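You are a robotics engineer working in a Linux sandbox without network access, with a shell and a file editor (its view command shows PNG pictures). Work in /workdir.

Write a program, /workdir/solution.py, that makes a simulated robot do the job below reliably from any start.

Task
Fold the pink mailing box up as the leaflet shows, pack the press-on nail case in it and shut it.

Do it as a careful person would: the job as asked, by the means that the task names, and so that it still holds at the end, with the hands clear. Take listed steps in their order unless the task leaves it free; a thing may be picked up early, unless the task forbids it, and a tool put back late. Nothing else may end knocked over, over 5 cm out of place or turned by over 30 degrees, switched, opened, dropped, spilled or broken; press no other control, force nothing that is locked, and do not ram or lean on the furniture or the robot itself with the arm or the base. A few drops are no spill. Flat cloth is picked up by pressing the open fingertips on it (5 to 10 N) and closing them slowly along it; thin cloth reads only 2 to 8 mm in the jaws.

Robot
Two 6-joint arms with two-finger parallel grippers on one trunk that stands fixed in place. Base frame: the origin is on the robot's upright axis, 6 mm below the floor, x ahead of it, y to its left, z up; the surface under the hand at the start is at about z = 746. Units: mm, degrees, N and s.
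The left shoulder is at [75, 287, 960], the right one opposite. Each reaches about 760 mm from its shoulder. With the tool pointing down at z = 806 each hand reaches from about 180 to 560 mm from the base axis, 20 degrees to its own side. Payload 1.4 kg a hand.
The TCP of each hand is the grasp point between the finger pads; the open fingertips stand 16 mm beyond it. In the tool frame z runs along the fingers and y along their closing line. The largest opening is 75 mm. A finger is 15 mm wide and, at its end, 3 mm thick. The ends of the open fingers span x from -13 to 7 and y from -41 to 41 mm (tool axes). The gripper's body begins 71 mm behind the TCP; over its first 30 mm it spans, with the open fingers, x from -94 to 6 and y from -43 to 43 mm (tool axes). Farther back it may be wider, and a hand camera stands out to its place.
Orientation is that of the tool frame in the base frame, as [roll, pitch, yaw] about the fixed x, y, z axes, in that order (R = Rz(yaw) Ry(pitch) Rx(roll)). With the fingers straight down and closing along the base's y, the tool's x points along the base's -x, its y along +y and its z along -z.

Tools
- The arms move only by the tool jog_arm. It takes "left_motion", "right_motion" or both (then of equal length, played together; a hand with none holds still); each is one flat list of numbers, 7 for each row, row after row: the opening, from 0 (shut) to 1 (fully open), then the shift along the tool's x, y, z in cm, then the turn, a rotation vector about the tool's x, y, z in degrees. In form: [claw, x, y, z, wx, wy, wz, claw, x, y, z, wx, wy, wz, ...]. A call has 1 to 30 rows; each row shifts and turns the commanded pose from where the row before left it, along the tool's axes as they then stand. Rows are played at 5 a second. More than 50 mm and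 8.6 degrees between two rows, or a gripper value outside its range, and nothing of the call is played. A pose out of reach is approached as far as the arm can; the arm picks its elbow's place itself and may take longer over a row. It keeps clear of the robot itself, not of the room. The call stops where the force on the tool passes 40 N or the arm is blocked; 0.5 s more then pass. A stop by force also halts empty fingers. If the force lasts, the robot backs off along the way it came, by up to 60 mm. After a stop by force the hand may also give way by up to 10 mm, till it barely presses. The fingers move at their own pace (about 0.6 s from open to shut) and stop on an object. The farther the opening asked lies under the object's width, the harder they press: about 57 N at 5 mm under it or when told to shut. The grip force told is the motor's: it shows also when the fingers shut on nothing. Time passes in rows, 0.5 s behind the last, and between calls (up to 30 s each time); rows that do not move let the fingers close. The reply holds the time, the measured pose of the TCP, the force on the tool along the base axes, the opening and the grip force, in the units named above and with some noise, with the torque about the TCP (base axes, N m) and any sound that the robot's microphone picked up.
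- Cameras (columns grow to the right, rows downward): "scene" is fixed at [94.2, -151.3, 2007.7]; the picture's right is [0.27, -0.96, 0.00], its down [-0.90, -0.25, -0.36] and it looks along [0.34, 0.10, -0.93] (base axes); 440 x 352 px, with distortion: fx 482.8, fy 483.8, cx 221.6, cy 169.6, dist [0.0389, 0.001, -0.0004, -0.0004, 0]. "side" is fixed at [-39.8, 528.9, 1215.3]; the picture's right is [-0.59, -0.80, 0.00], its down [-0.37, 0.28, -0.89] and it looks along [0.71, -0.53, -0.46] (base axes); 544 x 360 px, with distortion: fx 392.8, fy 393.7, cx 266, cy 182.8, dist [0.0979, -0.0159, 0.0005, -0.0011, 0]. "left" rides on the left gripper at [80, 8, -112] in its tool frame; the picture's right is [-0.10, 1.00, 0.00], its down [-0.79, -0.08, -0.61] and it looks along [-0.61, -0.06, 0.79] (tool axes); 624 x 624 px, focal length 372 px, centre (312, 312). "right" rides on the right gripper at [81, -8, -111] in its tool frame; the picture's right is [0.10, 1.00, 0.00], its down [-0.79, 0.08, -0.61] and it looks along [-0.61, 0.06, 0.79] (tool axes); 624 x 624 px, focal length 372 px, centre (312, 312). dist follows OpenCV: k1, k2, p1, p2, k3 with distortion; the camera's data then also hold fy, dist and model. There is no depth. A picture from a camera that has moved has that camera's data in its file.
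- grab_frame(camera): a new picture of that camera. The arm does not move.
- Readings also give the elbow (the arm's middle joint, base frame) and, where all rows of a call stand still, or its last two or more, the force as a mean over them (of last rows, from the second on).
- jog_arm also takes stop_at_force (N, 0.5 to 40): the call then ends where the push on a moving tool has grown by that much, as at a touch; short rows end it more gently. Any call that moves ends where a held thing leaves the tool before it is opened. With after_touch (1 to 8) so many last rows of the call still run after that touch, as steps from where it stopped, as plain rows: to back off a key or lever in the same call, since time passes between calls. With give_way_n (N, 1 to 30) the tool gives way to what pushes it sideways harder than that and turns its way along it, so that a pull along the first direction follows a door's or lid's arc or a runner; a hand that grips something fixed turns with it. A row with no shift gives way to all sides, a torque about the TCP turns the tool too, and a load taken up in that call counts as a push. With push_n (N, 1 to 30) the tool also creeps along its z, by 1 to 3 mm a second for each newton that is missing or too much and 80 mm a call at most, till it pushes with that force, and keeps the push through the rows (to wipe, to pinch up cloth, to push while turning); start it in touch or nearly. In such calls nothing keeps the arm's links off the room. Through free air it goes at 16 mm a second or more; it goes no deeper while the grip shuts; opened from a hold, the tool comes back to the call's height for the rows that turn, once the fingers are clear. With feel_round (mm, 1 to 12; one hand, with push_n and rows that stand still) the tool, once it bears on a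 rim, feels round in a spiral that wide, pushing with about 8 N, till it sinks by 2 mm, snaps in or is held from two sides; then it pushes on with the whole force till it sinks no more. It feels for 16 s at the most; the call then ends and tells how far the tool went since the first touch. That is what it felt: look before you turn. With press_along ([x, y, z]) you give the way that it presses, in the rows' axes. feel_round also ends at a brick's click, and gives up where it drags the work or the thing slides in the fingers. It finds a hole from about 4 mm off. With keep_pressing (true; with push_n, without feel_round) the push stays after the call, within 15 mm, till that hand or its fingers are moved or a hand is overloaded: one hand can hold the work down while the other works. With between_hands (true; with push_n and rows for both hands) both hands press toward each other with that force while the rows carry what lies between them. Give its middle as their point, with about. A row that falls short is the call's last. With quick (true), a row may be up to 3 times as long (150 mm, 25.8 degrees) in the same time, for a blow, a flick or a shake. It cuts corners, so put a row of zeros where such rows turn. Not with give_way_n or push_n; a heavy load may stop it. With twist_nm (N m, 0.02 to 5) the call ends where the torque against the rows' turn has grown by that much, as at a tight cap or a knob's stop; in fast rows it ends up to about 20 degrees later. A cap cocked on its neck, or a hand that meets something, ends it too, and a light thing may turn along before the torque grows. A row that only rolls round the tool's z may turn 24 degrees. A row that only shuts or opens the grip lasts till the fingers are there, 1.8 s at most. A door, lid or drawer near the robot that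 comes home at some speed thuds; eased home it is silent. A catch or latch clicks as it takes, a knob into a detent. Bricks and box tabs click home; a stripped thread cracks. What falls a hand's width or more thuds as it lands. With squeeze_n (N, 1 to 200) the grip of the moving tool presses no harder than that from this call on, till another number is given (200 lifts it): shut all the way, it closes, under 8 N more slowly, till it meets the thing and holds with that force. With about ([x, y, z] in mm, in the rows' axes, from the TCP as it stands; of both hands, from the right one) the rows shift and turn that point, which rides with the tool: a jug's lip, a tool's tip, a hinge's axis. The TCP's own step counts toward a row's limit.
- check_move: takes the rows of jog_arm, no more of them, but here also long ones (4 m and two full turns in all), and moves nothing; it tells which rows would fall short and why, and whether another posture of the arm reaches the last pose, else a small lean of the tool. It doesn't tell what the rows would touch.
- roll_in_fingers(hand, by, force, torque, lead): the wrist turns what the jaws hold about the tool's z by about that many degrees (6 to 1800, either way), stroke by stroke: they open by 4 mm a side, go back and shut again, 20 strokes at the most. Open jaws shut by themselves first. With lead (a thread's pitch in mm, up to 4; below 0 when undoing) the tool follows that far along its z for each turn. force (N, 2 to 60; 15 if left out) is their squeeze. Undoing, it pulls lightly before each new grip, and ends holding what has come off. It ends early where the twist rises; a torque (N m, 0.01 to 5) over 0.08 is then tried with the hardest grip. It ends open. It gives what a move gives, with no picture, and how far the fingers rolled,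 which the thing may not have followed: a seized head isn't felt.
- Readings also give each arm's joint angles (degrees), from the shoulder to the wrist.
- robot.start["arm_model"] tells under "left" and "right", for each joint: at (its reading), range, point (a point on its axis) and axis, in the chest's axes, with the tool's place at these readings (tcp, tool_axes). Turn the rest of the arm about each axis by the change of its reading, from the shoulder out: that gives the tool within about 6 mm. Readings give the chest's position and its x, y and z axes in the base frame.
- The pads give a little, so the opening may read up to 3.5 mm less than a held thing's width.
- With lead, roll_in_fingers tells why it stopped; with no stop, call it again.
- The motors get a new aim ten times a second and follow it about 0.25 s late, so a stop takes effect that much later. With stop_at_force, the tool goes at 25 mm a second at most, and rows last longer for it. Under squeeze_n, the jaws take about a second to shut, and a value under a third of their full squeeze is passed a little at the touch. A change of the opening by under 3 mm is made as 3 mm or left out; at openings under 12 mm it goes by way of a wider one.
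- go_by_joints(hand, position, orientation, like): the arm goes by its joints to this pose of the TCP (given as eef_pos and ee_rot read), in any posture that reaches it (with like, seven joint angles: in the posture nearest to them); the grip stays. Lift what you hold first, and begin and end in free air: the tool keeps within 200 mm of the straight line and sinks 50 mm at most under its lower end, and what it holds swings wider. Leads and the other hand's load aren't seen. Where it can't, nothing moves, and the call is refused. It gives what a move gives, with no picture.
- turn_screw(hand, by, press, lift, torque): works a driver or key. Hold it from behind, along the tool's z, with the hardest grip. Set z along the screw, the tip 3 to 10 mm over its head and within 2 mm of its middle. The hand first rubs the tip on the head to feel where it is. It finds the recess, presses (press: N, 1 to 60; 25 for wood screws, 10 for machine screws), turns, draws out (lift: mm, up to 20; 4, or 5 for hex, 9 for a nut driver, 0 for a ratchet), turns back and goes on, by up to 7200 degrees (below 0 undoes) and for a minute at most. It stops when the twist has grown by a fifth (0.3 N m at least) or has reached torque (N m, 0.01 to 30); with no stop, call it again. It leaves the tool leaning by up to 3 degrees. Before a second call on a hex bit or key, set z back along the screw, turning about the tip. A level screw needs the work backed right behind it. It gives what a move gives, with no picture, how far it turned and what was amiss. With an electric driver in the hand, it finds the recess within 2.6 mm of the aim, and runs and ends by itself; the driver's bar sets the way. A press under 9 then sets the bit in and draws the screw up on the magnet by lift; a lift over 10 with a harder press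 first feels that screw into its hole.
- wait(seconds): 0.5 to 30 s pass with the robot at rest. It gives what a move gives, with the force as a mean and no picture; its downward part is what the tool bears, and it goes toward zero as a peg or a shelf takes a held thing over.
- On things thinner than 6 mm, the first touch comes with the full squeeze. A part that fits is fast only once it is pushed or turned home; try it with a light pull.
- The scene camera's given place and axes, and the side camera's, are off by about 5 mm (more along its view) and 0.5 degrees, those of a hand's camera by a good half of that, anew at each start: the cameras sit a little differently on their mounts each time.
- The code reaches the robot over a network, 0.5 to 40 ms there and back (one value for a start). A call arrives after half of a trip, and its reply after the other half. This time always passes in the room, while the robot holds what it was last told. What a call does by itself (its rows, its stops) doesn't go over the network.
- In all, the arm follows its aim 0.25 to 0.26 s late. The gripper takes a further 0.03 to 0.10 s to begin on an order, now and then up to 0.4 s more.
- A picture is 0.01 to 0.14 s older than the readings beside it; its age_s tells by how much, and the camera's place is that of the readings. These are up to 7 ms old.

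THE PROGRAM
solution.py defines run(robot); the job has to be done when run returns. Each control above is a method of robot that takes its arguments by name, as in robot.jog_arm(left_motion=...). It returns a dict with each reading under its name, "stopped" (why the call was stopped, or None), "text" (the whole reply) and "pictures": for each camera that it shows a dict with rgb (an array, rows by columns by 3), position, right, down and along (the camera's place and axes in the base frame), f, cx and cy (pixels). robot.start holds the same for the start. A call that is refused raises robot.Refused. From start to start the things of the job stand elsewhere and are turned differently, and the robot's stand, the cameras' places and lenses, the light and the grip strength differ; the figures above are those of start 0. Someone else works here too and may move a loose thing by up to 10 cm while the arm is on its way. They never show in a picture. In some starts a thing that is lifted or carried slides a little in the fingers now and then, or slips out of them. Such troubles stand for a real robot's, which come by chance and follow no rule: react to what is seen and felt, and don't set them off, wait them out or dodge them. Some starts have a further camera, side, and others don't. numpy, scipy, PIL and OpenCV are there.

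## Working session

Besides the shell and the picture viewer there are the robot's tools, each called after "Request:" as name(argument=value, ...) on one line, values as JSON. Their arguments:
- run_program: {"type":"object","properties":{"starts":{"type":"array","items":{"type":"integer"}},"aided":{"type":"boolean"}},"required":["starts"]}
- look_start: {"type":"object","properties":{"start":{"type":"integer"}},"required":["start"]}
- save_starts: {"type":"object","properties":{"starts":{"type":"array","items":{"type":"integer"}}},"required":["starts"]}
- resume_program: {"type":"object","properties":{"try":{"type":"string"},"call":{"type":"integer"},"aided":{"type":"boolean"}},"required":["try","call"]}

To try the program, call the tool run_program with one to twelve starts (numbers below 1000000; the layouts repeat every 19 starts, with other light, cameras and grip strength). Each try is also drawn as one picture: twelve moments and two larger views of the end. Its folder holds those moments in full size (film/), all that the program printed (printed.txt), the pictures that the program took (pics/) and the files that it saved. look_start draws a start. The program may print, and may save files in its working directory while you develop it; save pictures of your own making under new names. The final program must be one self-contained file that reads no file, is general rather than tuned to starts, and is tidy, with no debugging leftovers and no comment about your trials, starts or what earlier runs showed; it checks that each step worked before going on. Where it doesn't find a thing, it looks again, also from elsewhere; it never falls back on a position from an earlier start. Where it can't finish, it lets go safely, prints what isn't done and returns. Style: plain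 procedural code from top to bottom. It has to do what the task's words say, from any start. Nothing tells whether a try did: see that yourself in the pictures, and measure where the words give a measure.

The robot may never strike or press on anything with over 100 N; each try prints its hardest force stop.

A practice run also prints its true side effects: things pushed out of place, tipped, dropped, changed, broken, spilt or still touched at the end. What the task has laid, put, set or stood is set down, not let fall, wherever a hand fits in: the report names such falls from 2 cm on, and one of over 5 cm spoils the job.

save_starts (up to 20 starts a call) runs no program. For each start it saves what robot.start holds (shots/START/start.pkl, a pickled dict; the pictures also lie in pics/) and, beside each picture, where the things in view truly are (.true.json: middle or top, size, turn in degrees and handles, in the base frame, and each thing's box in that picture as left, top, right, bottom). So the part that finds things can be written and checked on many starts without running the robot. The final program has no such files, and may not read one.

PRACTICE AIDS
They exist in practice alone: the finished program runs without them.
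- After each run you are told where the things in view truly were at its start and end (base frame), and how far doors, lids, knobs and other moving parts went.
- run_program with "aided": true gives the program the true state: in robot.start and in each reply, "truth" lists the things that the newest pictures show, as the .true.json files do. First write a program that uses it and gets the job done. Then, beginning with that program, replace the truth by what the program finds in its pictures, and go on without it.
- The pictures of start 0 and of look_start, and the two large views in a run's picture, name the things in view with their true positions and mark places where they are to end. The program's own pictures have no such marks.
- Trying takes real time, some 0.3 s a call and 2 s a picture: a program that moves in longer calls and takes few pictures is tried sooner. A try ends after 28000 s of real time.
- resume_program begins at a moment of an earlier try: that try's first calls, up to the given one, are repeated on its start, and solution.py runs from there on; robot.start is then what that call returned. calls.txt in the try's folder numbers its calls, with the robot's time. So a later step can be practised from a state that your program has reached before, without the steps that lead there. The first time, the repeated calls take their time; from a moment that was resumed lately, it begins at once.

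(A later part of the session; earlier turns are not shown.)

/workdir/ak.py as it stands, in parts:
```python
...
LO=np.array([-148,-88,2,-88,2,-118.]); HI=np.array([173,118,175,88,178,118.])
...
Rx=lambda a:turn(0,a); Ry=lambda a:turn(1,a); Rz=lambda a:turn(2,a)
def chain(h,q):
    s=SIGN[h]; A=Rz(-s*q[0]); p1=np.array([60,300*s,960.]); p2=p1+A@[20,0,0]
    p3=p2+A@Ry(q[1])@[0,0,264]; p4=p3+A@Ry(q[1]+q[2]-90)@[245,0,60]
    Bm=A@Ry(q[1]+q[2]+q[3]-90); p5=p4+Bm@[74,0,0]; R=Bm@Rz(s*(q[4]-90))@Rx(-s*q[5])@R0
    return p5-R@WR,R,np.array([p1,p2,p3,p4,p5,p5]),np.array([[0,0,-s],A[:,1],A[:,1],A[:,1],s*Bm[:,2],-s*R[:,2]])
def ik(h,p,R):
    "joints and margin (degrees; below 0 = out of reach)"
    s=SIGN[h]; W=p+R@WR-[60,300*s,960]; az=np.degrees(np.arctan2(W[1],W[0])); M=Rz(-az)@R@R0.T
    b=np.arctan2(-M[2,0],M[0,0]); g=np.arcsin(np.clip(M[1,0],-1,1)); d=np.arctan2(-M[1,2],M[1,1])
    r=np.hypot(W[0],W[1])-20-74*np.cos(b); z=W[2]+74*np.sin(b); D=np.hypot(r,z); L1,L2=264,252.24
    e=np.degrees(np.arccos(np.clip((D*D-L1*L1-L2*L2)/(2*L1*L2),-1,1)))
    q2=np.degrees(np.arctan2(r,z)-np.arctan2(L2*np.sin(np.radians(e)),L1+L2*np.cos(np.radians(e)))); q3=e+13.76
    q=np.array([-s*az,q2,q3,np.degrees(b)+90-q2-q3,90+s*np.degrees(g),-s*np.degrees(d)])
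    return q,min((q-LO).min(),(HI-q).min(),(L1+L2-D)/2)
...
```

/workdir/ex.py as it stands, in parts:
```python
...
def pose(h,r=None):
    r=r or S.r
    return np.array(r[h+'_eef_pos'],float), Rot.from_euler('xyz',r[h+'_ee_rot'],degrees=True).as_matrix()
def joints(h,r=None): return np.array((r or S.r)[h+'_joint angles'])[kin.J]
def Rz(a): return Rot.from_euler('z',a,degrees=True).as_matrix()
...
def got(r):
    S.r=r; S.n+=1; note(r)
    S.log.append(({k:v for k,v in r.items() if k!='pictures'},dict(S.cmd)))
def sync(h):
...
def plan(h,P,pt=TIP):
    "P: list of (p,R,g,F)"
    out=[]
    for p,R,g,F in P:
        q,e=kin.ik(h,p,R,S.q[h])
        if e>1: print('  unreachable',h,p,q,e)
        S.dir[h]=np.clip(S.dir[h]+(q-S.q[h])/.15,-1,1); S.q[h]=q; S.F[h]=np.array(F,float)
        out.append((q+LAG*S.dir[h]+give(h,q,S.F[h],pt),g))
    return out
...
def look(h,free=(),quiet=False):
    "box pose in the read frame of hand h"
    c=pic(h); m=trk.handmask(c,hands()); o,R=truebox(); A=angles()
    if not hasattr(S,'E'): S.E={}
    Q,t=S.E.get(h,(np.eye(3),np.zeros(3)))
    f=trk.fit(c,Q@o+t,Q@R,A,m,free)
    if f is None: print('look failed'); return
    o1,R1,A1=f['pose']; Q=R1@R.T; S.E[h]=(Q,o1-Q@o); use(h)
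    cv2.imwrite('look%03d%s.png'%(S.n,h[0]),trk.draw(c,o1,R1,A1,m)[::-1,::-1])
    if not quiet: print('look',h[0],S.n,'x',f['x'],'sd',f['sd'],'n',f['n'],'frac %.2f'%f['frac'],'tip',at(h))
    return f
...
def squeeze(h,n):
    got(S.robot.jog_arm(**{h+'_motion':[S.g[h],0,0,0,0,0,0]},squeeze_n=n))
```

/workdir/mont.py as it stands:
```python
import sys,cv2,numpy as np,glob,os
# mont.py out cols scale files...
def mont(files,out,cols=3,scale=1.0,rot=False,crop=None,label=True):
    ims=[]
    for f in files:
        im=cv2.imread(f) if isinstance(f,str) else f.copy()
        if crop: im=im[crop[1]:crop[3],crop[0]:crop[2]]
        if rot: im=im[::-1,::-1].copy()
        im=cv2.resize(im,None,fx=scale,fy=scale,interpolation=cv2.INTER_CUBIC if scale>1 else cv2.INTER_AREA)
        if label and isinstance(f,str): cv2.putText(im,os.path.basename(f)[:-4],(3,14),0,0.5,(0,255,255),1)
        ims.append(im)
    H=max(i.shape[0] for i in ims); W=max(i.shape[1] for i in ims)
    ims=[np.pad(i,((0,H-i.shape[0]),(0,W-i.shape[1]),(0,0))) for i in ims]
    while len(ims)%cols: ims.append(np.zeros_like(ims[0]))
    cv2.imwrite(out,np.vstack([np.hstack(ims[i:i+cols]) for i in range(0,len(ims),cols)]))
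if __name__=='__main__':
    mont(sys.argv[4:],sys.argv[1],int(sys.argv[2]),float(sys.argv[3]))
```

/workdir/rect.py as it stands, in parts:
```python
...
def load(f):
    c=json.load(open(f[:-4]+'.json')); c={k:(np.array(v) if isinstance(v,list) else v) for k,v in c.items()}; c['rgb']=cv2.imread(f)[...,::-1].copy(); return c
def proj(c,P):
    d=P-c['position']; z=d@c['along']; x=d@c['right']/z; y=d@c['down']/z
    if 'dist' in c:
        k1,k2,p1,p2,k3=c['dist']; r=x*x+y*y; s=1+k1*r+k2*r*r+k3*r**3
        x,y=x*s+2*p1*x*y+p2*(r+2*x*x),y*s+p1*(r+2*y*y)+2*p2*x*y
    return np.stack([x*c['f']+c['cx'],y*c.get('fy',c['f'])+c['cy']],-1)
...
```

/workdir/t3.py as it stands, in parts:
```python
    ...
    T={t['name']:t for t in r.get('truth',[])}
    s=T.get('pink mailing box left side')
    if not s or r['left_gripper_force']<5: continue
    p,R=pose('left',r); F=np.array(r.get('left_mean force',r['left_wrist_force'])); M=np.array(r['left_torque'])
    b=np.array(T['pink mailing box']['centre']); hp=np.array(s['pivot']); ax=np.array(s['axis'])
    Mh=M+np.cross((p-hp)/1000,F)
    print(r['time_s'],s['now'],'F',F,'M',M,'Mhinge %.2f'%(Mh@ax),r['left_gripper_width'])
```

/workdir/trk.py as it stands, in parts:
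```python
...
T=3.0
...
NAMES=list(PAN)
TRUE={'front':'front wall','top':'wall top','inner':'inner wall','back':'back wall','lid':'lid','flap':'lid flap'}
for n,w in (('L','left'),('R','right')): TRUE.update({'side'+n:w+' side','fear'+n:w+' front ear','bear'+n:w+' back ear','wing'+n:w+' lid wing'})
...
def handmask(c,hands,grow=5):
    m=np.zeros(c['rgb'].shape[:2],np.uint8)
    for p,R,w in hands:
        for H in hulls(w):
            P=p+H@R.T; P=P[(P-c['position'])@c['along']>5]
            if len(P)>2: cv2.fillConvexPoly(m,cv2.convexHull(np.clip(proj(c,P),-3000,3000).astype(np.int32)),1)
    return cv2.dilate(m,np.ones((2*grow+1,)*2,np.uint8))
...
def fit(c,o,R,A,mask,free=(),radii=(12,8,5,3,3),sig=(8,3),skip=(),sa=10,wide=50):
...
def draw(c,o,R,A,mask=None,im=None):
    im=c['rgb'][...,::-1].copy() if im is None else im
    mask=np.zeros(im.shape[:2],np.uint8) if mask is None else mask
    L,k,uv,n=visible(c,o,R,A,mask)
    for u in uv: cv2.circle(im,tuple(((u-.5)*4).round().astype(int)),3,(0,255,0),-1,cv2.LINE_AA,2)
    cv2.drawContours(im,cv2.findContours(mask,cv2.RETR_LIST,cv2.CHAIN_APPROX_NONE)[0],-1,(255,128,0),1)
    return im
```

```bash
cd /workdir; cat > lib.py <<'E'
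import numpy as np, pickle, cv2
from scipy.spatial.transform import Rotation as Rot
from ak import *
import trk
np.set_printoptions(precision=1,suppress=True,linewidth=200)
class G: pass
S=G()
L,Rr=H=('left','right')
KP=np.array([80,80,80,10,10,10.]); LAG=np.array([.27,.85,.7,.55,.38,.42]); JN=[0,1,3,4,5,6]
DOWN=np.diag([-1.,1,-1]); TIP=np.array([0,0,16.]); V=lambda *a:np.array(a,float)
sin=lambda a:np.sin(np.radians(a)); cos=lambda a:np.cos(np.radians(a))
def other(h): return H[h==L]
def pose(h): return V(*S.r[h+'_eef_pos']),Rot.from_euler('xyz',S.r[h+'_ee_rot'],degrees=True).as_matrix()
def joints(h): return V(*S.r[h+'_joint angles'])[JN]
def width(h): return S.r[h+'_gripper_width']
def got(r):
    S.r=r; S.n+=1; note(r); S.log.append({k:v for k,v in r.items() if k!='pictures'})
    for k in r:
        if 'sound' in k or 'hear' in k or 'micro' in k: print('  SOUND',S.n,k,r[k])
def sync(h):
    S.cmd[h]=pose(h)
    got(S.robot.go_by_joints(hand=h,position=S.r[h+'_eef_pos'],orientation=S.r[h+'_ee_rot'],like=S.r[h+'_joint angles']))
    S.q[h]=ik(h,*S.cmd[h])[0]; S.dir[h]=np.zeros(6); S.F[h]=np.zeros(3)
def line(a,b,pt,mm,deg,n=None):
    w=Rot.from_matrix(a[1].T@b[1]).as_rotvec(); pa=a[0]+a[1]@pt; pb=b[0]+b[1]@pt
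    n=n or max(1,int(np.ceil(max(np.linalg.norm(pb-pa)/mm,np.degrees(np.linalg.norm(w))/deg))))
    out=[]
    for i in range(1,n+1):
        R=a[1]@Rot.from_rotvec(w*i/n).as_matrix(); out.append((pa+(pb-pa)*i/n-R@pt,R))
    return out
def play(Q=None,**kw):
    "play the queued rows"
    Q={h:x for h,x in S.rows.items() if x}; S.rows={h:[] for h in H}
    if not Q: return True
    n=max(len(x) for x in Q.values())
    Q={h:[(*chain(h,q)[:2],g) for q,g in (x+[x[-1]]*n)[:n]] for h,x in Q.items()}
    last=dict(S.cmd); P={h:[] for h in Q}; Z=np.zeros(3)
    for i in range(n):
        m=max(len(line(last[h],Q[h][i][:2],Z,48,8.3)) for h in Q)
        for h in Q:
            P[h]+=[(p,R,Q[h][i][2]) for p,R in line(last[h],Q[h][i][:2],Z,0,0,m)]; last[h]=Q[h][i][:2]
    for i in range(0,len(P[h]),30):
        args={}
        for h in P:
            out=[]
            for p,R,g in P[h][i:i+30]:
                p0,R0=S.cmd[h]
                out+=[min(1,g/75),*(R0.T@(p-p0)/10),*np.degrees(Rot.from_matrix(R0.T@R).as_rotvec())]; S.cmd[h]=(p,R)
            args[h+'_motion']=[float(x) for x in out]
        got(S.robot.jog_arm(**args,**kw))
        short=[k for k in S.r if 'out of reach' in k]
        if short or S.r['stopped']:
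            print('  !',S.n,(S.r['stopped'] or '')[:90],[S.r[k] for k in short])
            for h in P: sync(h)
            return False
    return True
def row(h,q,F=(0,0,0),pt=TIP):
    P,R,pts,axs=chain(h,q)
    S.dir[h]=np.clip(S.dir[h]+(q-S.q[h])/.15,-1,1); S.q[h]=q; S.F[h]=V(*F)
    S.rows[h].append((q+LAG*S.dir[h]+np.degrees(np.cross(axs,(P+R@pt-pts)/1000)@S.F[h]/KP),S.w[h]))
def want(h): return chain(h,S.q[h])[:2]
def path(h,p=None,R=None,w=None,F=(0,0,0),pt=TIP,mm=30,deg=7,n=None,hold=0):
    "queue a straight move; p, R and F are in the box's frame"
    o,B=S.B[h]; a=want(h); R=a[1] if R is None else B@R
    p=a[0]+a[1]@pt if p is None else o+B@p
    if w is not None: S.w[h]=w
    P=line(a,(p-R@pt,R),pt,mm,deg,n); F0=S.F[h]; F=B@V(*F)
    for i,(p,R) in enumerate(P+[P[-1]]*hold):
        q,m=ik(h,p,R)
        if m<0: print('  unreachable',h,p,q,m)
        row(h,np.clip(q,LO,HI),F0+(F-F0)*min(1,(i+1)/len(P)),pt)
def go(h,*a,squeeze=None,**k):
    path(h,*a,**k); return play(**({'squeeze_n':squeeze} if squeeze else {}))
def swing(h,q):
    q0=S.q[h]; n=int(np.abs(q-q0).max()/6)+1
    for i in range(1,n+1): row(h,q0+(q-q0)*i/n)
def at(h,pt=TIP):
    p,R=pose(h); o,B=S.B[h]; return B.T@(p+R@pt-o)
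def rise(h,z=130):
    o,B=S.B[h]; p,R=want(h); p=p+R@TIP; q=S.q[h]
    for i in range(int(np.ceil((o[2]+z-p[2])/25))):
        p=p+[0,0,25]; q,m=ik(h,p-R@TIP,R)
        if m<2: q=S.q[h]-[0,4,0,0,0,0]; p,R=chain(h,q)[:2]; p=p+R@TIP
        row(h,q)
def travel(h,p,R,w,pt=TIP,z=130):
    "over the top to a pose in the box's frame"
    o,B=S.B[h]; rise(h,z); S.w[h]=w; P=o+B@p-B@R@pt; down=[]
    for up in np.linspace(0,max(0,z-p[2]),int(max(0,z-p[2])/25)+2):
        q,m=ik(h,P+[0,0,up],B@R)
        down.append(q if m>2 or not down else down[-1]-[0,4,0,0,0,0])
    swing(h,down[-1])
    for q in down[-2::-1]: row(h,q)
    return play()
def park(h):
    rise(h); swing(h,V(0,0,95,80,90,0)); return play()
def margin(h,P,box=None):
    o,B=box or S.B[h]; return min(ik(h,o+B@(p-R@TIP),B@R)[1] for p,R in P)
def lean(out,a,fan=0,flip=1): return Rz(out)@Ry(-a)@Rx(fan)@Rz(90*flip)@DOWN
def heading(R): return np.degrees(np.arctan2(R[1,0],R[0,0]))
def pic(c):
    r=S.robot.grab_frame(camera=c); S.n+=1; note(r); return r['pictures'][c]
def hands(): return [(*pose(h),width(h)) for h in H]
def look(h,free=(),moved=False,sa=10):
    c=pic(h); m=trk.handmask(c,hands()); o,B=S.B[h]
    f=trk.fit(c,o,B,S.A,m,free,sa=sa)
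    if f is None: print('look failed'); return
    o1,B1,S.A=f['pose']; S.B[h]=(o1,B1)
    if moved:
        Q=Rz(heading(B1)-heading(B)); o2,B2=S.B[other(h)]; S.B[other(h)]=(o2+(o1-o)*[1,1,0],Q@B2)
    cv2.imwrite('look%03d%s.jpg'%(S.n,h[0]),trk.draw(c,o1,B1,S.A,m)[::-1,::-1])
    print('  look',h[0],S.n,'x',f['x'],'n',f['n'],'frac %.2f'%f['frac'],'tip',at(h),*['%s %.0f'%(k,S.A[k]) for k in free])
    return f

# practice only
def note(r):
    for t in r.get('truth',[]): S.T[t['name'].replace('pink mailing box ','')]=t
def angles(): return {n:S.T[t]['now'] if t in S.T else 0 for n,t in trk.TRUE.items()}
def truebox():
    b=S.T['pink mailing box']; o=V(*b['centre'])-[0,0,1.5]; p=V(*S.T['back wall']['pivot'])-S.T['front wall']['pivot']
    return o,Rz(np.degrees(np.arctan2(p[1],p[0]))-90)
def st(*tag):
    o,R=truebox(); print(*tag,'#%d'%S.n,o.round().astype(int),'%.0f'%heading(R),'t%d'%S.T['pink mailing box']['tilt'],' '.join('%s=%.0f'%(n,a) for n,a in angles().items() if abs(a)>2.5))
def show(h,tag='',pt=TIP):
    p,R=pose(h); c,C=want(h); B=S.B[h][1]
    print('  ',tag,h[0],'at',at(h,pt),'err',B.T@(p+R@pt-c-C@pt),'F',B.T@S.r.get(h+'_mean force',S.r[h+'_wrist_force']),'w',width(h))
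def mark(name):
    pickle.dump({k:v for k,v in S.__dict__.items() if k not in('robot','r','log')},open(name+'.pkl','wb')); print('MARK',name,'call',S.n)
def save(): pickle.dump(S.log,open('log.pkl','wb'))
def begin(robot,state=None):
    S.robot=robot; S.r=robot.start; S.log=[]; S.n=0; S.T={}; note(S.r)
    if state: S.__dict__.update(pickle.load(open('/workdir/runs/'+state+'.pkl','rb'))); note(S.r); return
    S.cmd={};S.q={};S.dir={};S.F={};S.w={h:75 for h in H};S.rows={h:[] for h in H}; S.A={n:0. for n in trk.TRUE}
    for h in H: sync(h)
    S.B={h:truebox() for h in H}
E
cat > steps.py <<'E'
from lib import *
CREASE={'sideL':((-86.5,0),180,43),'sideR':((86.5,0),0,43),'inner':((0,-119),-90,41),'wingL':((-82,190),180,34),'wingR':((82,190),0,34),'flap':((0,240),90,35)}
def rest(a): return max(0,.57*a-5)
def choose(name,leans=(-8,20,48),hands=H,box=None):
    p,out,wd=CREASE[name]; p=V(*p,3)
    opts=[(margin(h,[(p,lean(out,a,fan,flip)) for a in leans],box),h,fan,flip) for h in hands for fan in (0,10,-10,20,-20,30,-30) for flip in (1,-1)]
    m,h,fan,flip=max(opts,key=lambda o:min(o[0],8)-abs(o[2])/8+o[0]/100)
    return min(m,8)-abs(fan)/8,h,fan,flip
def raise_panel(name,h,fan,flip,strokes=5):
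    p,out,wd=CREASE[name]; u=V(cos(out),sin(out),0); P=V(*p,3)-2.5*u
    R=lambda a:lean(out,a,fan,flip); side=-np.sign(R(0)[:,1]@u); x=6*np.sign(-R(0)[2,0]) if fan else 0
    pt=lambda w:V(x,side*w/2,16); w0=wd+13; F=(0,0,-22); up=V(0,0,1)
    travel(h,P+55*up,R(-4),w0,pt(w0)); look(h,moved=True)
    go(h,P+14*up,R(-4),pt=pt(w0),mm=15); look(h)
    path(h,P,R(-4),pt=pt(w0),mm=6,hold=1); go(h,F=F,pt=pt(w0),n=3); show(h,'down',pt(w0))
    for i in range(strokes):
        a0=-4 if i==0 else -8
        go(h,P,R(a0),0,F,pt(wd),n=2,hold=5,squeeze=15); w=width(h); st(' clamp',w)
        if w<8: break
        go(h,P,R(45),0,F,pt(w),deg=3); st(' bent',width(h)); show(h,'',pt(w))
        path(h,P,R(45),w0,F,pt(w0),n=3); go(h,P,R(-8),w0,F,pt(w0),deg=5); st(' back')
    go(h,P,R(a0),0,(0,0,-8),pt(3),n=3); show(h,'pinch',pt(3))
    return P,R,pt,u
def overbend(name,h,P,R,pt,u,top=48):
    for a in np.linspace(0,top,5): path(h,P-u*5*a/48,R(a),0,(0,0,-8),pt(3),deg=4)
    play(); st(' over'); show(h,'',pt(3))
    go(h,P,R(-5),0,(0,0,-3),pt(3),deg=5); go(h,w=25,hold=3); go(h,P+[0,0,60],R(-5),pt=pt(3)); st(' rest')
    S.A[name]=rest(90+top); look(h,(name,),True)
E
cat > solution.py <<'E'
import sys; sys.path.insert(0,'/workdir')
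from steps import *
def run(robot):
    begin(robot); st()
    for n in ('sideL','sideR'):
        m,h,fan,flip=choose(n); print(n,m,h,fan,flip)
        park(other(h))
        overbend(n,h,*raise_panel(n,h,fan,flip))
        mark(n)
    save()
E
```

```text
(no output)
```

Request:
run_program(starts=[16], aided=true)

```text
start 16: the program ran to its end; ended at 134 s after 57 calls; force stops 1, the hardest at 40 N; side effects: none; picture: runs/015_start16/film.png
truly, at the start (base frame, mm): pink mailing box middle [347.0, 76.0, 744.0], turned 40.0 degrees; press-on nail case middle [381.0, -203.0, 754.0], turned 118.0 degrees; pink mailing box inside top [346.0, 77.0, 746.0], turned 40.0 degrees; pink mailing box back wall middle [288.0, 145.0, 744.0], turned to -0.0 degrees (shut 90.0, open 0.0); pink mailing box left front ear middle [325.0, -65.0, 744.0], turned to -0.0 degrees (shut 90.0, open 0.0); pink mailing box right back ear middle [371.0, 214.0, 744.0], turned to 0.0 degrees (shut 90.0, open 0.0); pink mailing box lid middle [233.0, 210.0, 744.0], turned to 0.0 degrees (shut 90.0, open 0.0); pink mailing box left back ear middle [206.0, 74.0, 744.0], turned to 0.0 degrees (shut 90.0, open 0.0); pink mailing box right side middle [429.0, 146.0, 744.0], turned to 0.0 degrees (shut 90.0, open 0.0); pink mailing box right lid wing middle [306.0, 276.0, 744.0], turned to 0.0 degrees (shut 90.0, open 0.0); pink mailing box left side middle [265.0, 6.0, 744.0], turned to 0.0 degrees (shut 90.0, open 0.0); pink mailing box left lid wing middle [156.0, 148.0, 744.0], turned to 0.0 degrees (shut 90.0, open 0.0); pink mailing box front wall middle [406.0, 7.0, 744.0], turned to -0.0 degrees (shut 90.0, open 0.0); pink mailing box inner wall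 middle [438.0, -31.0, 744.0], turned to 0.0 degrees (shut 90.0, open 0.0); pink mailing box wall top middle [422.0, -12.0, 744.0], turned to -0.0 degrees (shut 90.0, open 0.0); pink mailing box lid flap middle [180.0, 272.0, 744.0], turned to 0.0 degrees (shut 90.0, open 0.0)
truly, at the end (base frame, mm): pink mailing box middle [350.0, 76.0, 744.0], turned 41.0 degrees; press-on nail case middle [381.0, -203.0, 754.0], turned 118.0 degrees; pink mailing box inside top [349.0, 77.0, 746.0], turned 41.0 degrees; pink mailing box right side middle [420.0, 138.0, 765.0], turned to 69.8 degrees (shut 90.0, open 0.0); pink mailing box right back ear middle [361.0, 206.0, 764.0], turned to -0.1 degrees (shut 90.0, open 0.0); pink mailing box right front ear middle [482.0, 68.0, 764.0], turned to -0.1 degrees (shut 90.0, open 0.0); pink mailing box back wall middle [290.0, 144.0, 744.0], turned to -0.2 degrees (shut 90.0, open 0.0); pink mailing box front wall middle [410.0, 8.0, 744.0], turned to 0.3 degrees (shut 90.0, open 0.0); pink mailing box wall top middle [426.0, -11.0, 744.0], turned to -0.0 degrees (shut 90.0, open 0.0); pink mailing box inner wall middle [442.0, -29.0, 744.0], turned to -0.0 degrees (shut 90.0, open 0.0); pink mailing box right lid wing middle [305.0, 275.0, 744.0], turned to 0.3 degrees (shut 90.0, open 0.0); pink mailing box left side middle [280.0, 14.0, 765.0], turned to 71.0 degrees (shut 90.0, open 0.0); pink mailing box lid middle [233.0, 208.0, 744.0], turned to 0.2 degrees (shut 90.0, open 0.0); pink mailing box left back ear middle [220.0, 82.0, 764.0], turned to -0.0 degrees (shut 90.0, open 0.0); pink mailing box left front ear middle [341.0, -56.0, 764.0], turned to -0.0 degrees (shut 90.0, open 0.0); leaflet middle [668.0, 216.0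, 875.0], turned -60.0 degrees
truly, parts that move: pink mailing box back wall turns from 90 (shut) to 0 (open) degrees: -0 at the start, -0.6 to 1 on the way, -0.2 at the end; pink mailing box left front ear turns from 90 (shut) to 0 (open) degrees: -0 at the start, -0 to -0 on the way, -0 at the end; pink mailing box right back ear turns from 90 (shut) to 0 (open) degrees: 0 at the start, -0.1 to 0.1 on the way, -0.1 at the end; pink mailing box lid turns from 90 (shut) to 0 (open) degrees: 0 at the start, -0.1 to 0.2 on the way, 0.2 at the end; pink mailing box left back ear turns from 90 (shut) to 0 (open) degrees: 0 at the start, 0 to 0 on the way, -0 at the end; pink mailing box right side turns from 90 (shut) to 0 (open) degrees: 0 at the start, 0 to 133.8 on the way, 69.8 at the end; pink mailing box right lid wing turns from 90 (shut) to 0 (open) degrees: 0 at the start, 0 to 0.3 on the way, 0.3 at the end; pink mailing box left side turns from 90 (shut) to 0 (open) degrees: 0 at the start, 0 to 133.4 on the way, 71 at the end
 23.2] w 14.8
 back #20 [335  64 742] 41 t0 sideL=57
 clamp 26.8 #21 [333  62 742] 41 t0 sideL=57
 bent 12.8 #22 [335  62 742] 40 t0 sideL=115
    l at [-92.8  -3.    1.5] err [-8.8 -3.  -1.5] F [-7.7 -0.5 22.3] w 12.8
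 back #23 [335  62 742] 40 t0 sideL=61
   pinch l at [-101.6    1.7   -1.1] err [-17.6   1.7  -4.1] F [-3.4 -1.3  4.1] w 42.2
 over #25 [348  74 742] 41 t0 sideL=133
    l at [-79.6  -5.1  10.1] err [-0.6 -5.1  7.1] F [-4.3  0.5 12.2] w 3.2
 rest #28 [351  78 742] 42 t0 sideL=72
  look l 29 x [ 2.5 -0.3  3.6  0.8  0.   1.3 -1.4] n 183 frac 0.69 tip [-89.3   1.1  60.6] sideL 72
MARK sideL call 29
sideR 8.0 left 0 -1
  look l 32 x [ 2.5  0.1 13.6 -1.8 -1.6  0.3] n 183 frac 0.75 tip [113.    4.5  42.5]
  look l 34 x [ 1.6  2.4 -0.7 -0.1 -0.3 -0. ] n 154 frac 0.69 tip [110.1   0.7  13.9]
   down l at [85.2  3.3 -4.2] err [ 1.1  3.3 -7.2] F [-2.2 -1.4 21.5] w 55.2
 clamp 42.5 #36 [353  79 742] 42 t0 sideL=72
 bent 0.0 #37 [352  78 742] 42 t0 sideL=72 sideR=5
    l at [ 70.5   5.5 -26.2] err [-13.5   5.5 -29.2] F [ 1.3 -1.9 13.8] w 0.0
 back #38 [352  78 742] 42 t0 sideL=72 sideR=5
 clamp 37.5 #39 [356  81 746] 42 t3 sideL=72
 bent 0.0 #40 [352  76 742] 42 t0 sideL=71 sideR=7
    l at [ 70.8   3.4 -25.2] err [-13.2   3.4 -28.2] F [ 2.8 -1.5 14.1] w 0.0
 back #41 [351  76 742] 42 t0 sideL=71 sideR=6
 clamp 37.8 #42 [357  79 748] 43 t3 sideL=71 sideR=3
 bent 36.8 #43 [355  76 742] 44 t0 sideL=71 sideR=48
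    l at [ 86.7   3.5 -10.3] err [  2.7   3.5 -13.3] F [ 4.5 -1.5 16.7] w 36.8
 back #44 [355  76 742] 44 t0 sideL=71 sideR=16
 clamp 39.0 #45 [359  79 744] 44 t1 sideL=71 sideR=12
 bent 36.8 #46 [355  75 742] 45 t0 sideL=71 sideR=61
    l at [ 84.6   1.2 -11.1] err [  0.6   1.2 -14.1] F [ 5.3 -3.  18.8] w 36.8
 back #47 [355  75 742] 45 t0 sideL=71 sideR=28
 clamp 39.0 #48 [361  78 744] 45 t1 sideL=71 sideR=17
 bent 36.0 #49 [358  77 742] 45 t0 sideL=71 sideR=68
    l at [ 86.8  -2.1 -11.5] err [  2.8  -2.1 -14.5] F [ 5.3 -1.2 15.9] w 36.0
  ! 50 stopped in row 14 (left hand): the force on the tool passed its limit at 40 N (the reading []
 back #51 [358  76 742] 45 t0 sideL=71 sideR=30
   pinch l at [96.9 -2.9 -4.3] err [12.9 -2.9 -7.3] F [-0.9  1.7  6.2] w 41.5
 over #53 [344  73 742] 43 t0 sideL=71 sideR=134
    l at [ 72.4   3.7 -11.3] err [ -6.6   3.7 -14.3] F [ 1.8 -1.3  4.3] w 2.2
 rest #56 [350  76 742] 41 t0 sideL=71 sideR=70
  look l 57 x [-3.1 -4.4  0.1  0.1  0.2 -0.5 -2.8] n 174 frac 0.78 tip [90.5 -0.6 63.2] sideR 71
MARK sideR call 57
```

```bash
cd /workdir; head -22 runs/015_start16/printed.txt; ls runs/015_start16/*.jpg;  python3 -c "
from mont import mont
import glob
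f=sorted(glob.glob('runs/015_start16/look*.jpg'))
mont([f[1],f[2],f[4],f[5]],'tmp/a.png',4,.6)"
```

```text
#2 [347  76 742] 41 t0 
sideL 8.0 left 0 1
  look l 5 x [-4.4  7.4  2.6 -1.5  3.7 -0.7] n 184 frac 0.72 tip [-111.9   -7.2   54.9]
  look l 7 x [ 3.3  0.9  0.4 -0.7  0.1  0.2] n 119 frac 0.79 tip [-115.     2.7   14.2]
   down l at [-87.2   2.9  -2.3] err [-3.2  2.9 -5.3] F [ 0.7 -0.8 24.4] w 55.5
 clamp 44.5 #9 [345  74 742] 40 t0 
 bent 39.2 #10 [346  74 742] 40 t0 sideL=48
    l at [-85.3  -4.    5. ] err [-1.3 -4.   2. ] F [-4.3  2.8 23.5] w 39.2
 back #11 [345  73 742] 40 t0 sideL=15
 clamp 39.0 #12 [340  69 742] 41 t0 sideL=12
 bent 38.5 #13 [340  69 742] 41 t0 sideL=63
    l at [-93.   -3.3   6.6] err [-9.  -3.3  3.6] F [-3.8 -1.2 23.4] w 38.5
 back #14 [340  69 742] 41 t0 sideL=23
 clamp 37.5 #15 [336  67 742] 42 t0 sideL=21
 bent 35.8 #16 [336  67 742] 42 t0 sideL=76
    l at [-95.9  -2.3   6.2] err [-11.9  -2.3   3.2] F [-4.1  0.4 21.6] w 35.8
 back #17 [336  67 742] 42 t0 sideL=34
 clamp 30.2 #18 [333  63 742] 41 t0 sideL=41
 bent 14.8 #19 [335  64 742] 41 t0 sideL=112
    l at [-92.   -2.6   0.8] err [-8.  -2.6 -2.2] F [-7.1 -0.1 23.2] w 14.8
 back #20 [335  64 742] 41 t0 sideL=57
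 clamp 26.8 #21 [333  62 742] 41 t0 sideL=57
runs/015_start16/look005l.jpg
runs/015_start16/look007l.jpg
runs/015_start16/look029l.jpg
runs/015_start16/look032l.jpg
runs/015_start16/look034l.jpg
runs/015_start16/look057l.jpg
```

View /workdir/tmp/a.png

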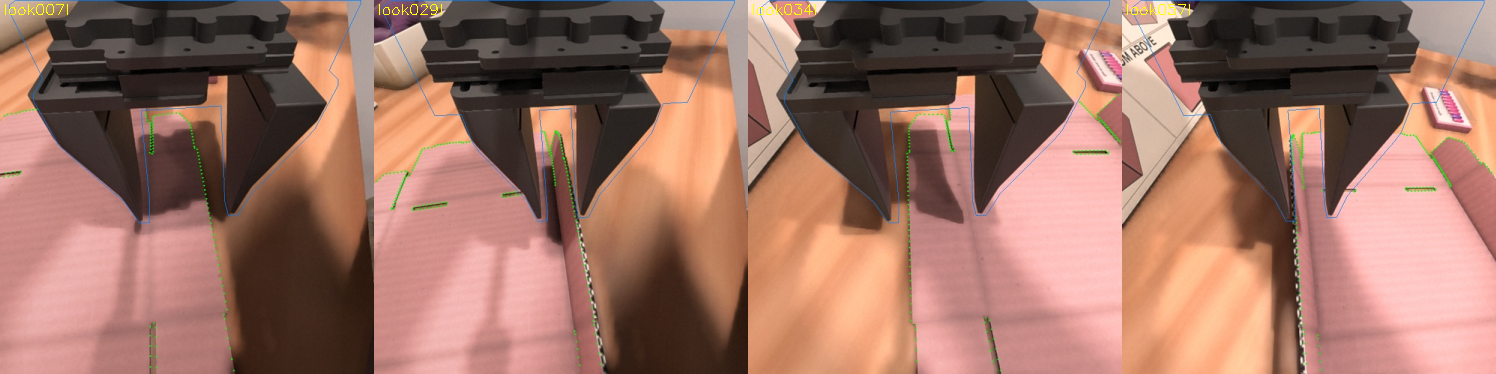

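```bash
cd /workdir; sed -i "s/^    print('  look',h\[0\]/    if not getattr(S,'quiet',0): print('  look',h[0]/" lib.py; cat > solution.py <<'E'
import sys; sys.path.insert(0,'/workdir')
from steps import *
def trial(name,a0,sq,fz,ins):
    m,h,fan,flip=choose(name,(-10,20,42))
    if S.last!=h: park(other(h))
    S.last=h
    p,out,wd=CREASE[name]; u=V(cos(out),sin(out),0); P=V(*p,3)-ins*u
    R=lambda a:lean(out,a,fan,flip); side=-np.sign(R(0)[:,1]@u); x=6*np.sign(-R(0)[2,0]) if fan else 0
    pt=lambda w:V(x,side*w/2,16); w0=wd+13; F=(0,0,-fz); up=V(0,0,1)
    travel(h,P+55*up,R(a0),w0,pt(w0)); look(h,moved=True)
    go(h,P+14*up,R(a0),pt=pt(w0),mm=15); look(h)
    path(h,P+2*up,R(a0),pt=pt(w0),mm=6,hold=1); go(h,P,F=F,pt=pt(w0),n=3); keep=S.B[h]
    go(h,P,R(a0),0,F,pt(wd),n=2,hold=5,squeeze=sq); w=width(h); look(h)
    uz=lambda p:'(%.1f %.1f)'%((p-V(*CREASE[name][0],0))@u,p[2])
    s='%s %s fan%d a0=%d sq=%d F=%d in%s out%s w%.1f:'%(name,h[0],fan,a0,sq,fz,uz(at(h,pt(w))),uz(at(h,pt(-w))),w); S.B[h]=keep
    for a in (0,5,10,16,24,32,42):
        go(h,P,R(a),0,F,pt(w),deg=3); s+=' %.0f/%.0f'%(angles()[name],width(h))
        if width(h)<wd-12: break
    go(h,P,None,w0,(0,0,-3),pt(w0),n=3,hold=2); go(h,P+40*up,pt=pt(w0)); print(s,'rest %.0f'%angles()[name]); S.A[name]=angles()[name]
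def run(robot):
    begin(robot); S.quiet=1; S.last=None
    T=[(-8,12,22,3),(-8,18,25,3),(-12,12,22,3),(-4,10,22,3),(-8,8,18,3),(-6,12,22,0)]
    k=int(S.B[L][0][0])%6
    for n,t in zip(('sideL','sideR','wingL','wingR','flap','inner'),T[k:]+T[:k]): trial(n,*t)
    save()
E
```

```text
(no output)
```

Request:
run_program(starts=[16,8], aided=true)

```text
start 16: the program ran to its end; ended at 99 s after 92 calls; force stops 0; side effects: none; picture: runs/016_start16/film.png
truly, at the start (base frame, mm): pink mailing box middle [347.0, 76.0, 744.0], turned 40.0 degrees; press-on nail case middle [381.0, -203.0, 754.0], turned 118.0 degrees; pink mailing box inside top [346.0, 77.0, 746.0], turned 40.0 degrees; pink mailing box back wall middle [288.0, 145.0, 744.0], turned to -0.0 degrees (shut 90.0, open 0.0); pink mailing box left front ear middle [325.0, -65.0, 744.0], turned to -0.0 degrees (shut 90.0, open 0.0); pink mailing box right back ear middle [371.0, 214.0, 744.0], turned to 0.0 degrees (shut 90.0, open 0.0); pink mailing box lid middle [233.0, 210.0, 744.0], turned to 0.0 degrees (shut 90.0, open 0.0); pink mailing box left back ear middle [206.0, 74.0, 744.0], turned to 0.0 degrees (shut 90.0, open 0.0); pink mailing box right side middle [429.0, 146.0, 744.0], turned to 0.0 degrees (shut 90.0, open 0.0); pink mailing box right lid wing middle [306.0, 276.0, 744.0], turned to 0.0 degrees (shut 90.0, open 0.0); pink mailing box left side middle [265.0, 6.0, 744.0], turned to 0.0 degrees (shut 90.0, open 0.0); pink mailing box left lid wing middle [156.0, 148.0, 744.0], turned to 0.0 degrees (shut 90.0, open 0.0); pink mailing box front wall middle [406.0, 7.0, 744.0], turned to -0.0 degrees (shut 90.0, open 0.0); pink mailing box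 inner wall middle [438.0, -31.0, 744.0], turned to 0.0 degrees (shut 90.0, open 0.0); pink mailing box wall top middle [422.0, -12.0, 744.0], turned to -0.0 degrees (shut 90.0, open 0.0); pink mailing box lid flap middle [180.0, 272.0, 744.0], turned to 0.0 degrees (shut 90.0, open 0.0)
truly, at the end (base frame, mm): pink mailing box middle [337.0, 60.0, 744.0], turned 39.0 degrees; press-on nail case middle [381.0, -203.0, 754.0], turned 118.0 degrees; pink mailing box inside top [336.0, 61.0, 746.0], turned 39.0 degrees; pink mailing box inner wall middle [426.0, -49.0, 744.0], turned to 0.2 degrees (shut 90.0, open 0.0); pink mailing box wall top middle [410.0, -30.0, 744.0], turned to -0.2 degrees (shut 90.0, open 0.0); pink mailing box front wall middle [395.0, -11.0, 744.0], turned to -0.0 degrees (shut 90.0, open 0.0); pink mailing box left front ear middle [313.0, -80.0, 751.0], turned to 0.0 degrees (shut 90.0, open 0.0); pink mailing box right front ear middle [479.0, 56.0, 747.0], turned to 0.0 degrees (shut 90.0, open 0.0); pink mailing box left side middle [254.0, -8.0, 751.0], turned to 17.8 degrees (shut 90.0, open 0.0); pink mailing box right side middle [421.0, 128.0, 747.0], turned to 6.4 degrees (shut 90.0, open 0.0); pink mailing box back wall middle [280.0, 130.0, 744.0], turned to 0.0 degrees (shut 90.0, open 0.0); pink mailing box left back ear middle [197.0, 62.0, 751.0], turned to 0.0 degrees (shut 90.0, open 0.0); pink mailing box right back ear middle [363.0, 198.0, 747.0], turned to 0.0 degrees (shut 90.0, open 0.0); pink mailing box right lid wing middle [300.0, 260.0, 744.0], turned to 0.0 degrees (shut 90.0, open 0.0); pink mailing box lid middle [225.0, 196.0, 744.0], turned to -0.0 degrees (shut 90.0, open 0.0); pink mailing box lid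 flap middle [174.0, 259.0, 744.0], turned to 0.0 degrees (shut 90.0, open 0.0)
truly, parts that move: pink mailing box back wall turns from 90 (shut) to 0 (open) degrees: -0 at the start, -0.1 to -0 on the way, 0 at the end; pink mailing box left front ear turns from 90 (shut) to 0 (open) degrees: -0 at the start, -0 to -0 on the way, 0 at the end; pink mailing box right back ear turns from 90 (shut) to 0 (open) degrees: 0 at the start, 0 to 0 on the way, 0 at the end; pink mailing box lid turns from 90 (shut) to 0 (open) degrees: 0 at the start, 0 to 0 on the way, -0 at the end; pink mailing box left back ear turns from 90 (shut) to 0 (open) degrees: 0 at the start, 0 to 0 on the way, 0 at the end; pink mailing box right side turns from 90 (shut) to 0 (open) degrees: 0 at the start, 0 to 28.1 on the way, 6.4 at the end; pink mailing box right lid wing turns from 90 (shut) to 0 (open) degrees: 0 at the start, 0 to 0 on the way, 0 at the end; pink mailing box left side turns from 90 (shut) to 0 (open) degrees: 0 at the start, 0 to 45.9 on the way, 17.8 at the end
sideL l fan0 a0=-6 sq=12 F=22 in(5.7 -1.8) out(43.6 -4.3) w38.0: 4/38 9/38 14/38 20/38 27/38 36/38 46/38 rest 18
sideR l fan0 a0=-8 sq=12 F=22 in(2.0 -1.3) out(40.1 -4.3) w38.2: 6/38 11/38 15/38 21/38 28/38 6/18 rest 6
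  ! 35  ["row 13 (row 13: the arm would meet the robot's body; short by 19.0 mm and 0.0 degrees)"]
  ! 38  ["row 1 (row 1: the arm would meet the robot's body; short by 15.0 mm and 1.0 degrees)"]
  ! 41  ["row 1 (row 1: the arm would meet the robot's body; short by 7.0 mm and 1.0 degrees)"]
  ! 43  ["row 1 (row 1: the arm would meet the robot's body; short by 33.0 mm and 2.0 degrees)"]
  ! 46  ["row 1 (row 1: the arm would meet the robot's body; short by 37.0 mm and 3.0 degrees)"]
  ! 48  ["row 1 (row 1: the arm would meet the robot's body; short by 46.0 mm and 1.0 degrees)"]
  ! 50  ["row 1 (row 1: the arm would meet the robot's body; short by 30.0 mm and 1.0 degrees)"]
wingL l fan0 a0=-8 sq=18 F=25 in(0.6 119.6) out(23.3 116.5) w23.0: 0/0 rest 0
wingR l fan0 a0=-12 sq=12 F=22 in(18.6 0.6) out(34.7 -1.4) w16.2: -0/0 rest 0
  ! 62  ["row 15 (row 15: the arm would meet the robot's body; short by 9.0 mm and 8.0 degrees)"]
  ! 65  ["row 1 (row 1: the arm would meet the robot's body; short by 15.0 mm and 3.0 degrees)"]
  ! 68  ["row 1 (row 1: the arm would meet the robot's body; short by 7.0 mm and 1.0 degrees)"]
  ! 70  ["row 1 (row 1: the arm would meet the robot's body; short by 44.0 mm and 8.0 degrees)"]
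  ! 73  ["row 1 (row 1: the arm would meet the robot's body; short by 16.0 mm and 3.0 degrees)"]
  ! 75  ["row 1 (row 1: the arm would meet the robot's body; short by 27.0 mm and 1.0 degrees)"]
  ! 77  ["row 1 (row 1: the arm would meet the robot's body; short by 31.0 mm and 0.0 degrees)"]
flap l fan0 a0=-4 sq=10 F=22 in(13.0 147.3) out(30.2 146.3) w20.0: 0/0 rest 0
inner r fan0 a0=-8 sq=8 F=18 in(6.9 0.8) out(40.0 -1.6) w33.2: 6/33 10/33 12/33 0/17 rest 0

start 8: the program crashed; ended at 46 s after 44 calls; force stops 0; side effects: none; picture: runs/016_start8/film.png
truly, at the start (base frame, mm): pink mailing box middle [404.0, 152.0, 746.0], turned 61.0 degrees; press-on nail case middle [563.0, -47.0, 756.0], turned -124.0 degrees; pink mailing box inside top [403.0, 153.0, 748.0], turned 61.0 degrees; pink mailing box back wall middle [325.0, 196.0, 746.0], turned to -0.0 degrees (shut 90.0, open 0.0); pink mailing box lid middle [250.0, 237.0, 746.0], turned to 0.0 degrees (shut 90.0, open 0.0); pink mailing box left back ear middle [273.0, 101.0, 746.0], turned to 0.0 degrees (shut 90.0, open 0.0); pink mailing box left lid wing middle [200.0, 152.0, 746.0], turned to 0.0 degrees (shut 90.0, open 0.0); pink mailing box lid flap middle [179.0, 276.0, 746.0], turned to 0.0 degrees (shut 90.0, open 0.0); pink mailing box right lid wing middle [295.0, 324.0, 746.0], turned to 0.0 degrees (shut 90.0, open 0.0); pink mailing box right back ear middle [377.0, 290.0, 746.0], turned to 0.0 degrees (shut 90.0, open 0.0); pink mailing box left side middle [352.0, 57.0, 746.0], turned to 0.0 degrees (shut 90.0, open 0.0); pink mailing box right side middle [456.0, 247.0, 746.0], turned to 0.0 degrees (shut 90.0, open 0.0); pink mailing box front wall middle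 [484.0, 108.0, 746.0], turned to -0.0 degrees (shut 90.0, open 0.0); pink mailing box left front ear middle [433.0, 12.0, 746.0], turned to -0.0 degrees (shut 90.0, open 0.0); pink mailing box wall top middle [505.0, 96.0, 746.0], turned to -0.0 degrees (shut 90.0, open 0.0); pink mailing box right front ear middle [537.0, 202.0, 746.0], turned to -0.0 degrees (shut 90.0, open 0.0)
truly, at the end (base frame, mm): pink mailing box middle [408.0, 160.0, 746.0], turned 62.0 degrees; press-on nail case middle [563.0, -47.0, 756.0], turned -124.0 degrees; pink mailing box inside top [406.0, 161.0, 748.0], turned 62.0 degrees; pink mailing box left lid wing middle [204.0, 158.0, 746.0], turned to 0.0 degrees (shut 90.0, open 0.0); pink mailing box lid middle [252.0, 243.0, 746.0], turned to 0.0 degrees (shut 90.0, open 0.0); pink mailing box left back ear middle [277.0, 108.0, 746.0], turned to 0.1 degrees (shut 90.0, open 0.0); pink mailing box lid flap middle [181.0, 282.0, 746.0], turned to 0.0 degrees (shut 90.0, open 0.0); pink mailing box back wall middle [328.0, 203.0, 746.0], turned to -0.0 degrees (shut 90.0, open 0.0); pink mailing box right lid wing middle [296.0, 331.0, 746.0], turned to 0.0 degrees (shut 90.0, open 0.0); pink mailing box left side middle [357.0, 65.0, 746.0], turned to -0.0 degrees (shut 90.0, open 0.0); pink mailing box right back ear middle [379.0, 297.0, 752.0], turned to 0.0 degrees (shut 90.0, open 0.0); pink mailing box right side middle [459.0, 255.0, 752.0], turned to 16.3 degrees (shut 90.0, open 0.0); pink mailing box left front ear middle [439.0, 21.0, 746.0], turned to 0.0 degrees (shut 90.0, open 0.0); pink mailing box front wall middle [488.0, 117.0, 746.0], turned to 0.0 degrees (shut 90.0, open 0.0); pink mailing box wall top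 middle [510.0, 106.0, 746.0], turned to -0.0 degrees (shut 90.0, open 0.0); pink mailing box inner wall middle [531.0, 94.0, 746.0], turned to -0.0 degrees (shut 90.0, open 0.0)
truly, parts that move: pink mailing box back wall turns from 90 (shut) to 0 (open) degrees: -0 at the start, -0 to -0 on the way, -0 at the end; pink mailing box lid turns from 90 (shut) to 0 (open) degrees: 0 at the start, 0 to 0 on the way, 0 at the end; pink mailing box left back ear turns from 90 (shut) to 0 (open) degrees: 0 at the start, 0 to 0.1 on the way, 0.1 at the end; pink mailing box left lid wing turns from 90 (shut) to 0 (open) degrees: 0 at the start, 0 to 0 on the way, 0 at the end; pink mailing box lid flap turns from 90 (shut) to 0 (open) degrees: 0 at the start, 0 to 0 on the way, 0 at the end; pink mailing box right lid wing turns from 90 (shut) to 0 (open) degrees: 0 at the start, 0 to 0 on the way, 0 at the end; pink mailing box right back ear turns from 90 (shut) to 0 (open) degrees: 0 at the start, 0 to 0 on the way, 0 at the end; pink mailing box left side turns from 90 (shut) to 0 (open) degrees: 0 at the start, 0 to 0 on the way, -0 at the end
sideL l fan0 a0=-12 sq=12 F=22 in(22.1 -3.8) out(44.8 -6.4) w22.8: -0/0 rest -0
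sideR l fan0 a0=-4 sq=10 F=22 in(-0.7 -2.3) out(38.3 -4.3) w39.1: 3/39 8/39 13/39 18/39 26/39 34/39 44/39 rest 16
  ! 30  ["row 11 (row 11: the arm would meet the robot's body; short by 28.0 mm and 1.0 degrees)"]
  ! 33  ["row 1 (row 1: the arm would meet the robot's body; short by 8.0 mm and 0.0 degrees)"]
  ! 36  ["row 1 (row 1: the arm would meet the robot's body; short by 4.0 mm and 0.0 degrees)"]
  ! 38  ["row 1 (row 1: the arm would meet the robot's body; short by 15.0 mm and 1.0 degrees)"]
  ! 41  ["row 2 (row 2: the arm would meet the robot's body; short by 20.0 mm and 2.0 degrees)"]
  ! 43  ["row 1 (row 1: the arm would meet the robot's body; short by 11.0 mm and 0.0 degrees)"]
Traceback (most recent call last):
  File "solution.py", line 24, in run
    for n,t in zip(('sideL','sideR','wingL','wingR','flap','inner'),T[k:]+T[:k]): trial(n,*t)
                                                                                  ~~~~~^^^^^^
  File "solution.py", line 19, in trial
    go(h,P,None,w0,(0,0,-3),pt(w0),n=3,hold=2); go(h,P+40*up,pt=pt(w0)); print(s,'rest %.0f'%angles()[name]); S.A[name]=angles()[name]
    ~~^^^^^^^^^^^^^^^^^^^^^^^^^^^^^^^^^^^^^^^^
  File "/workdir/lib.py", line 73, in go
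    path(h,*a,**k); return play(**({'squeeze_n':squeeze} if squeeze else {}))
                           ~~~~^^^^^^^^^^^^^^^^^^^^^^^^^^^^^^^^^^^^^^^^^^^^^^
  File "/workdir/lib.py", line 54, in play
    for h in P: sync(h)
                ~~~~^^^
  File "/workdir/lib.py", line 22, in sync
    got(S.robot.go_by_joints(hand=h,position=S.r[h+'_eef_pos'],orientation=S.r[h+'_ee_rot'],like=S.r[h+'_joint angles']))
        ~~~~~~~~~~~~~~~~~~~~^^^^^^^^^^^^^^^^^^^^^^^^^^^^^^^^^^^^^^^^^^^^^^^^^^^^^^^^^^^^^^^^^^^^^^^^^^^^^^^^^^^^^^^^^^^^
Refused: it found no way there; nothing moved
```

```bash
cd /workdir; cat > t4.py <<'E'
import pickle,numpy as np,cv2
from rect import *
from mont import mont
from scipy.spatial.transform import Rotation as Rot
np.set_printoptions(precision=2,suppress=True)
ims=[]
for n in (0,3,7,12):
    r=pickle.load(open(f'shots/{n}/start.pkl','rb')); h='left'
    c={k:(np.array(v) if isinstance(v,(list,tuple)) else v) for k,v in r['pictures'][h].items()}
    p=np.array(r[h+'_eef_pos']); R=Rot.from_euler('xyz',r[h+'_ee_rot'],degrees=True).as_matrix(); w=r[h+'_gripper_width']
    print(R.T@(c['position']-p),R.T@c['along'],c['f'],c['cx'],c['cy'],w)
    for s in (1,-1):
        P=np.array([(x,s*(w/2+t),z) for x,t,z in [(6,0,-8),(6,0,16),(6,2.5,16),(6,6.5,-8),(6,2.5,16),(-6,2.5,16),(-6,0,16),(6,0,16),(-6,0,16),(-28,0,-8)]])
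        uv=proj(c,p+P@R.T); a=uv[1].astype(int)-[35,20]
        im=cv2.resize(c['rgb'][a[1]:a[1]+90,a[0]:a[0]+70,::-1],None,fx=4,fy=4,interpolation=cv2.INTER_CUBIC); im=(255*(im/255.)**.6).astype(np.uint8)
        cv2.polylines(im,[((uv-a)*4).round().astype(np.int32)],False,(0,255,0),1); ims.append(im)
mont(ims,'tmp/a.png',4,1)
E
python3 t4.py
```

```text
[  80.44    8.45 -112.08] [-0.61 -0.06  0.79] 372.5 312.0 312.0 74.9
[  80.53    8.3  -112.09] [-0.61 -0.06  0.79] 372.5 312.0 312.0 74.9
[  80.43    8.65 -111.74] [-0.61 -0.06  0.79] 372.5 312.0 312.0 74.9
[  80.41    8.5  -112.12] [-0.61 -0.06  0.79] 372.5 312.0 312.0 75.1
```

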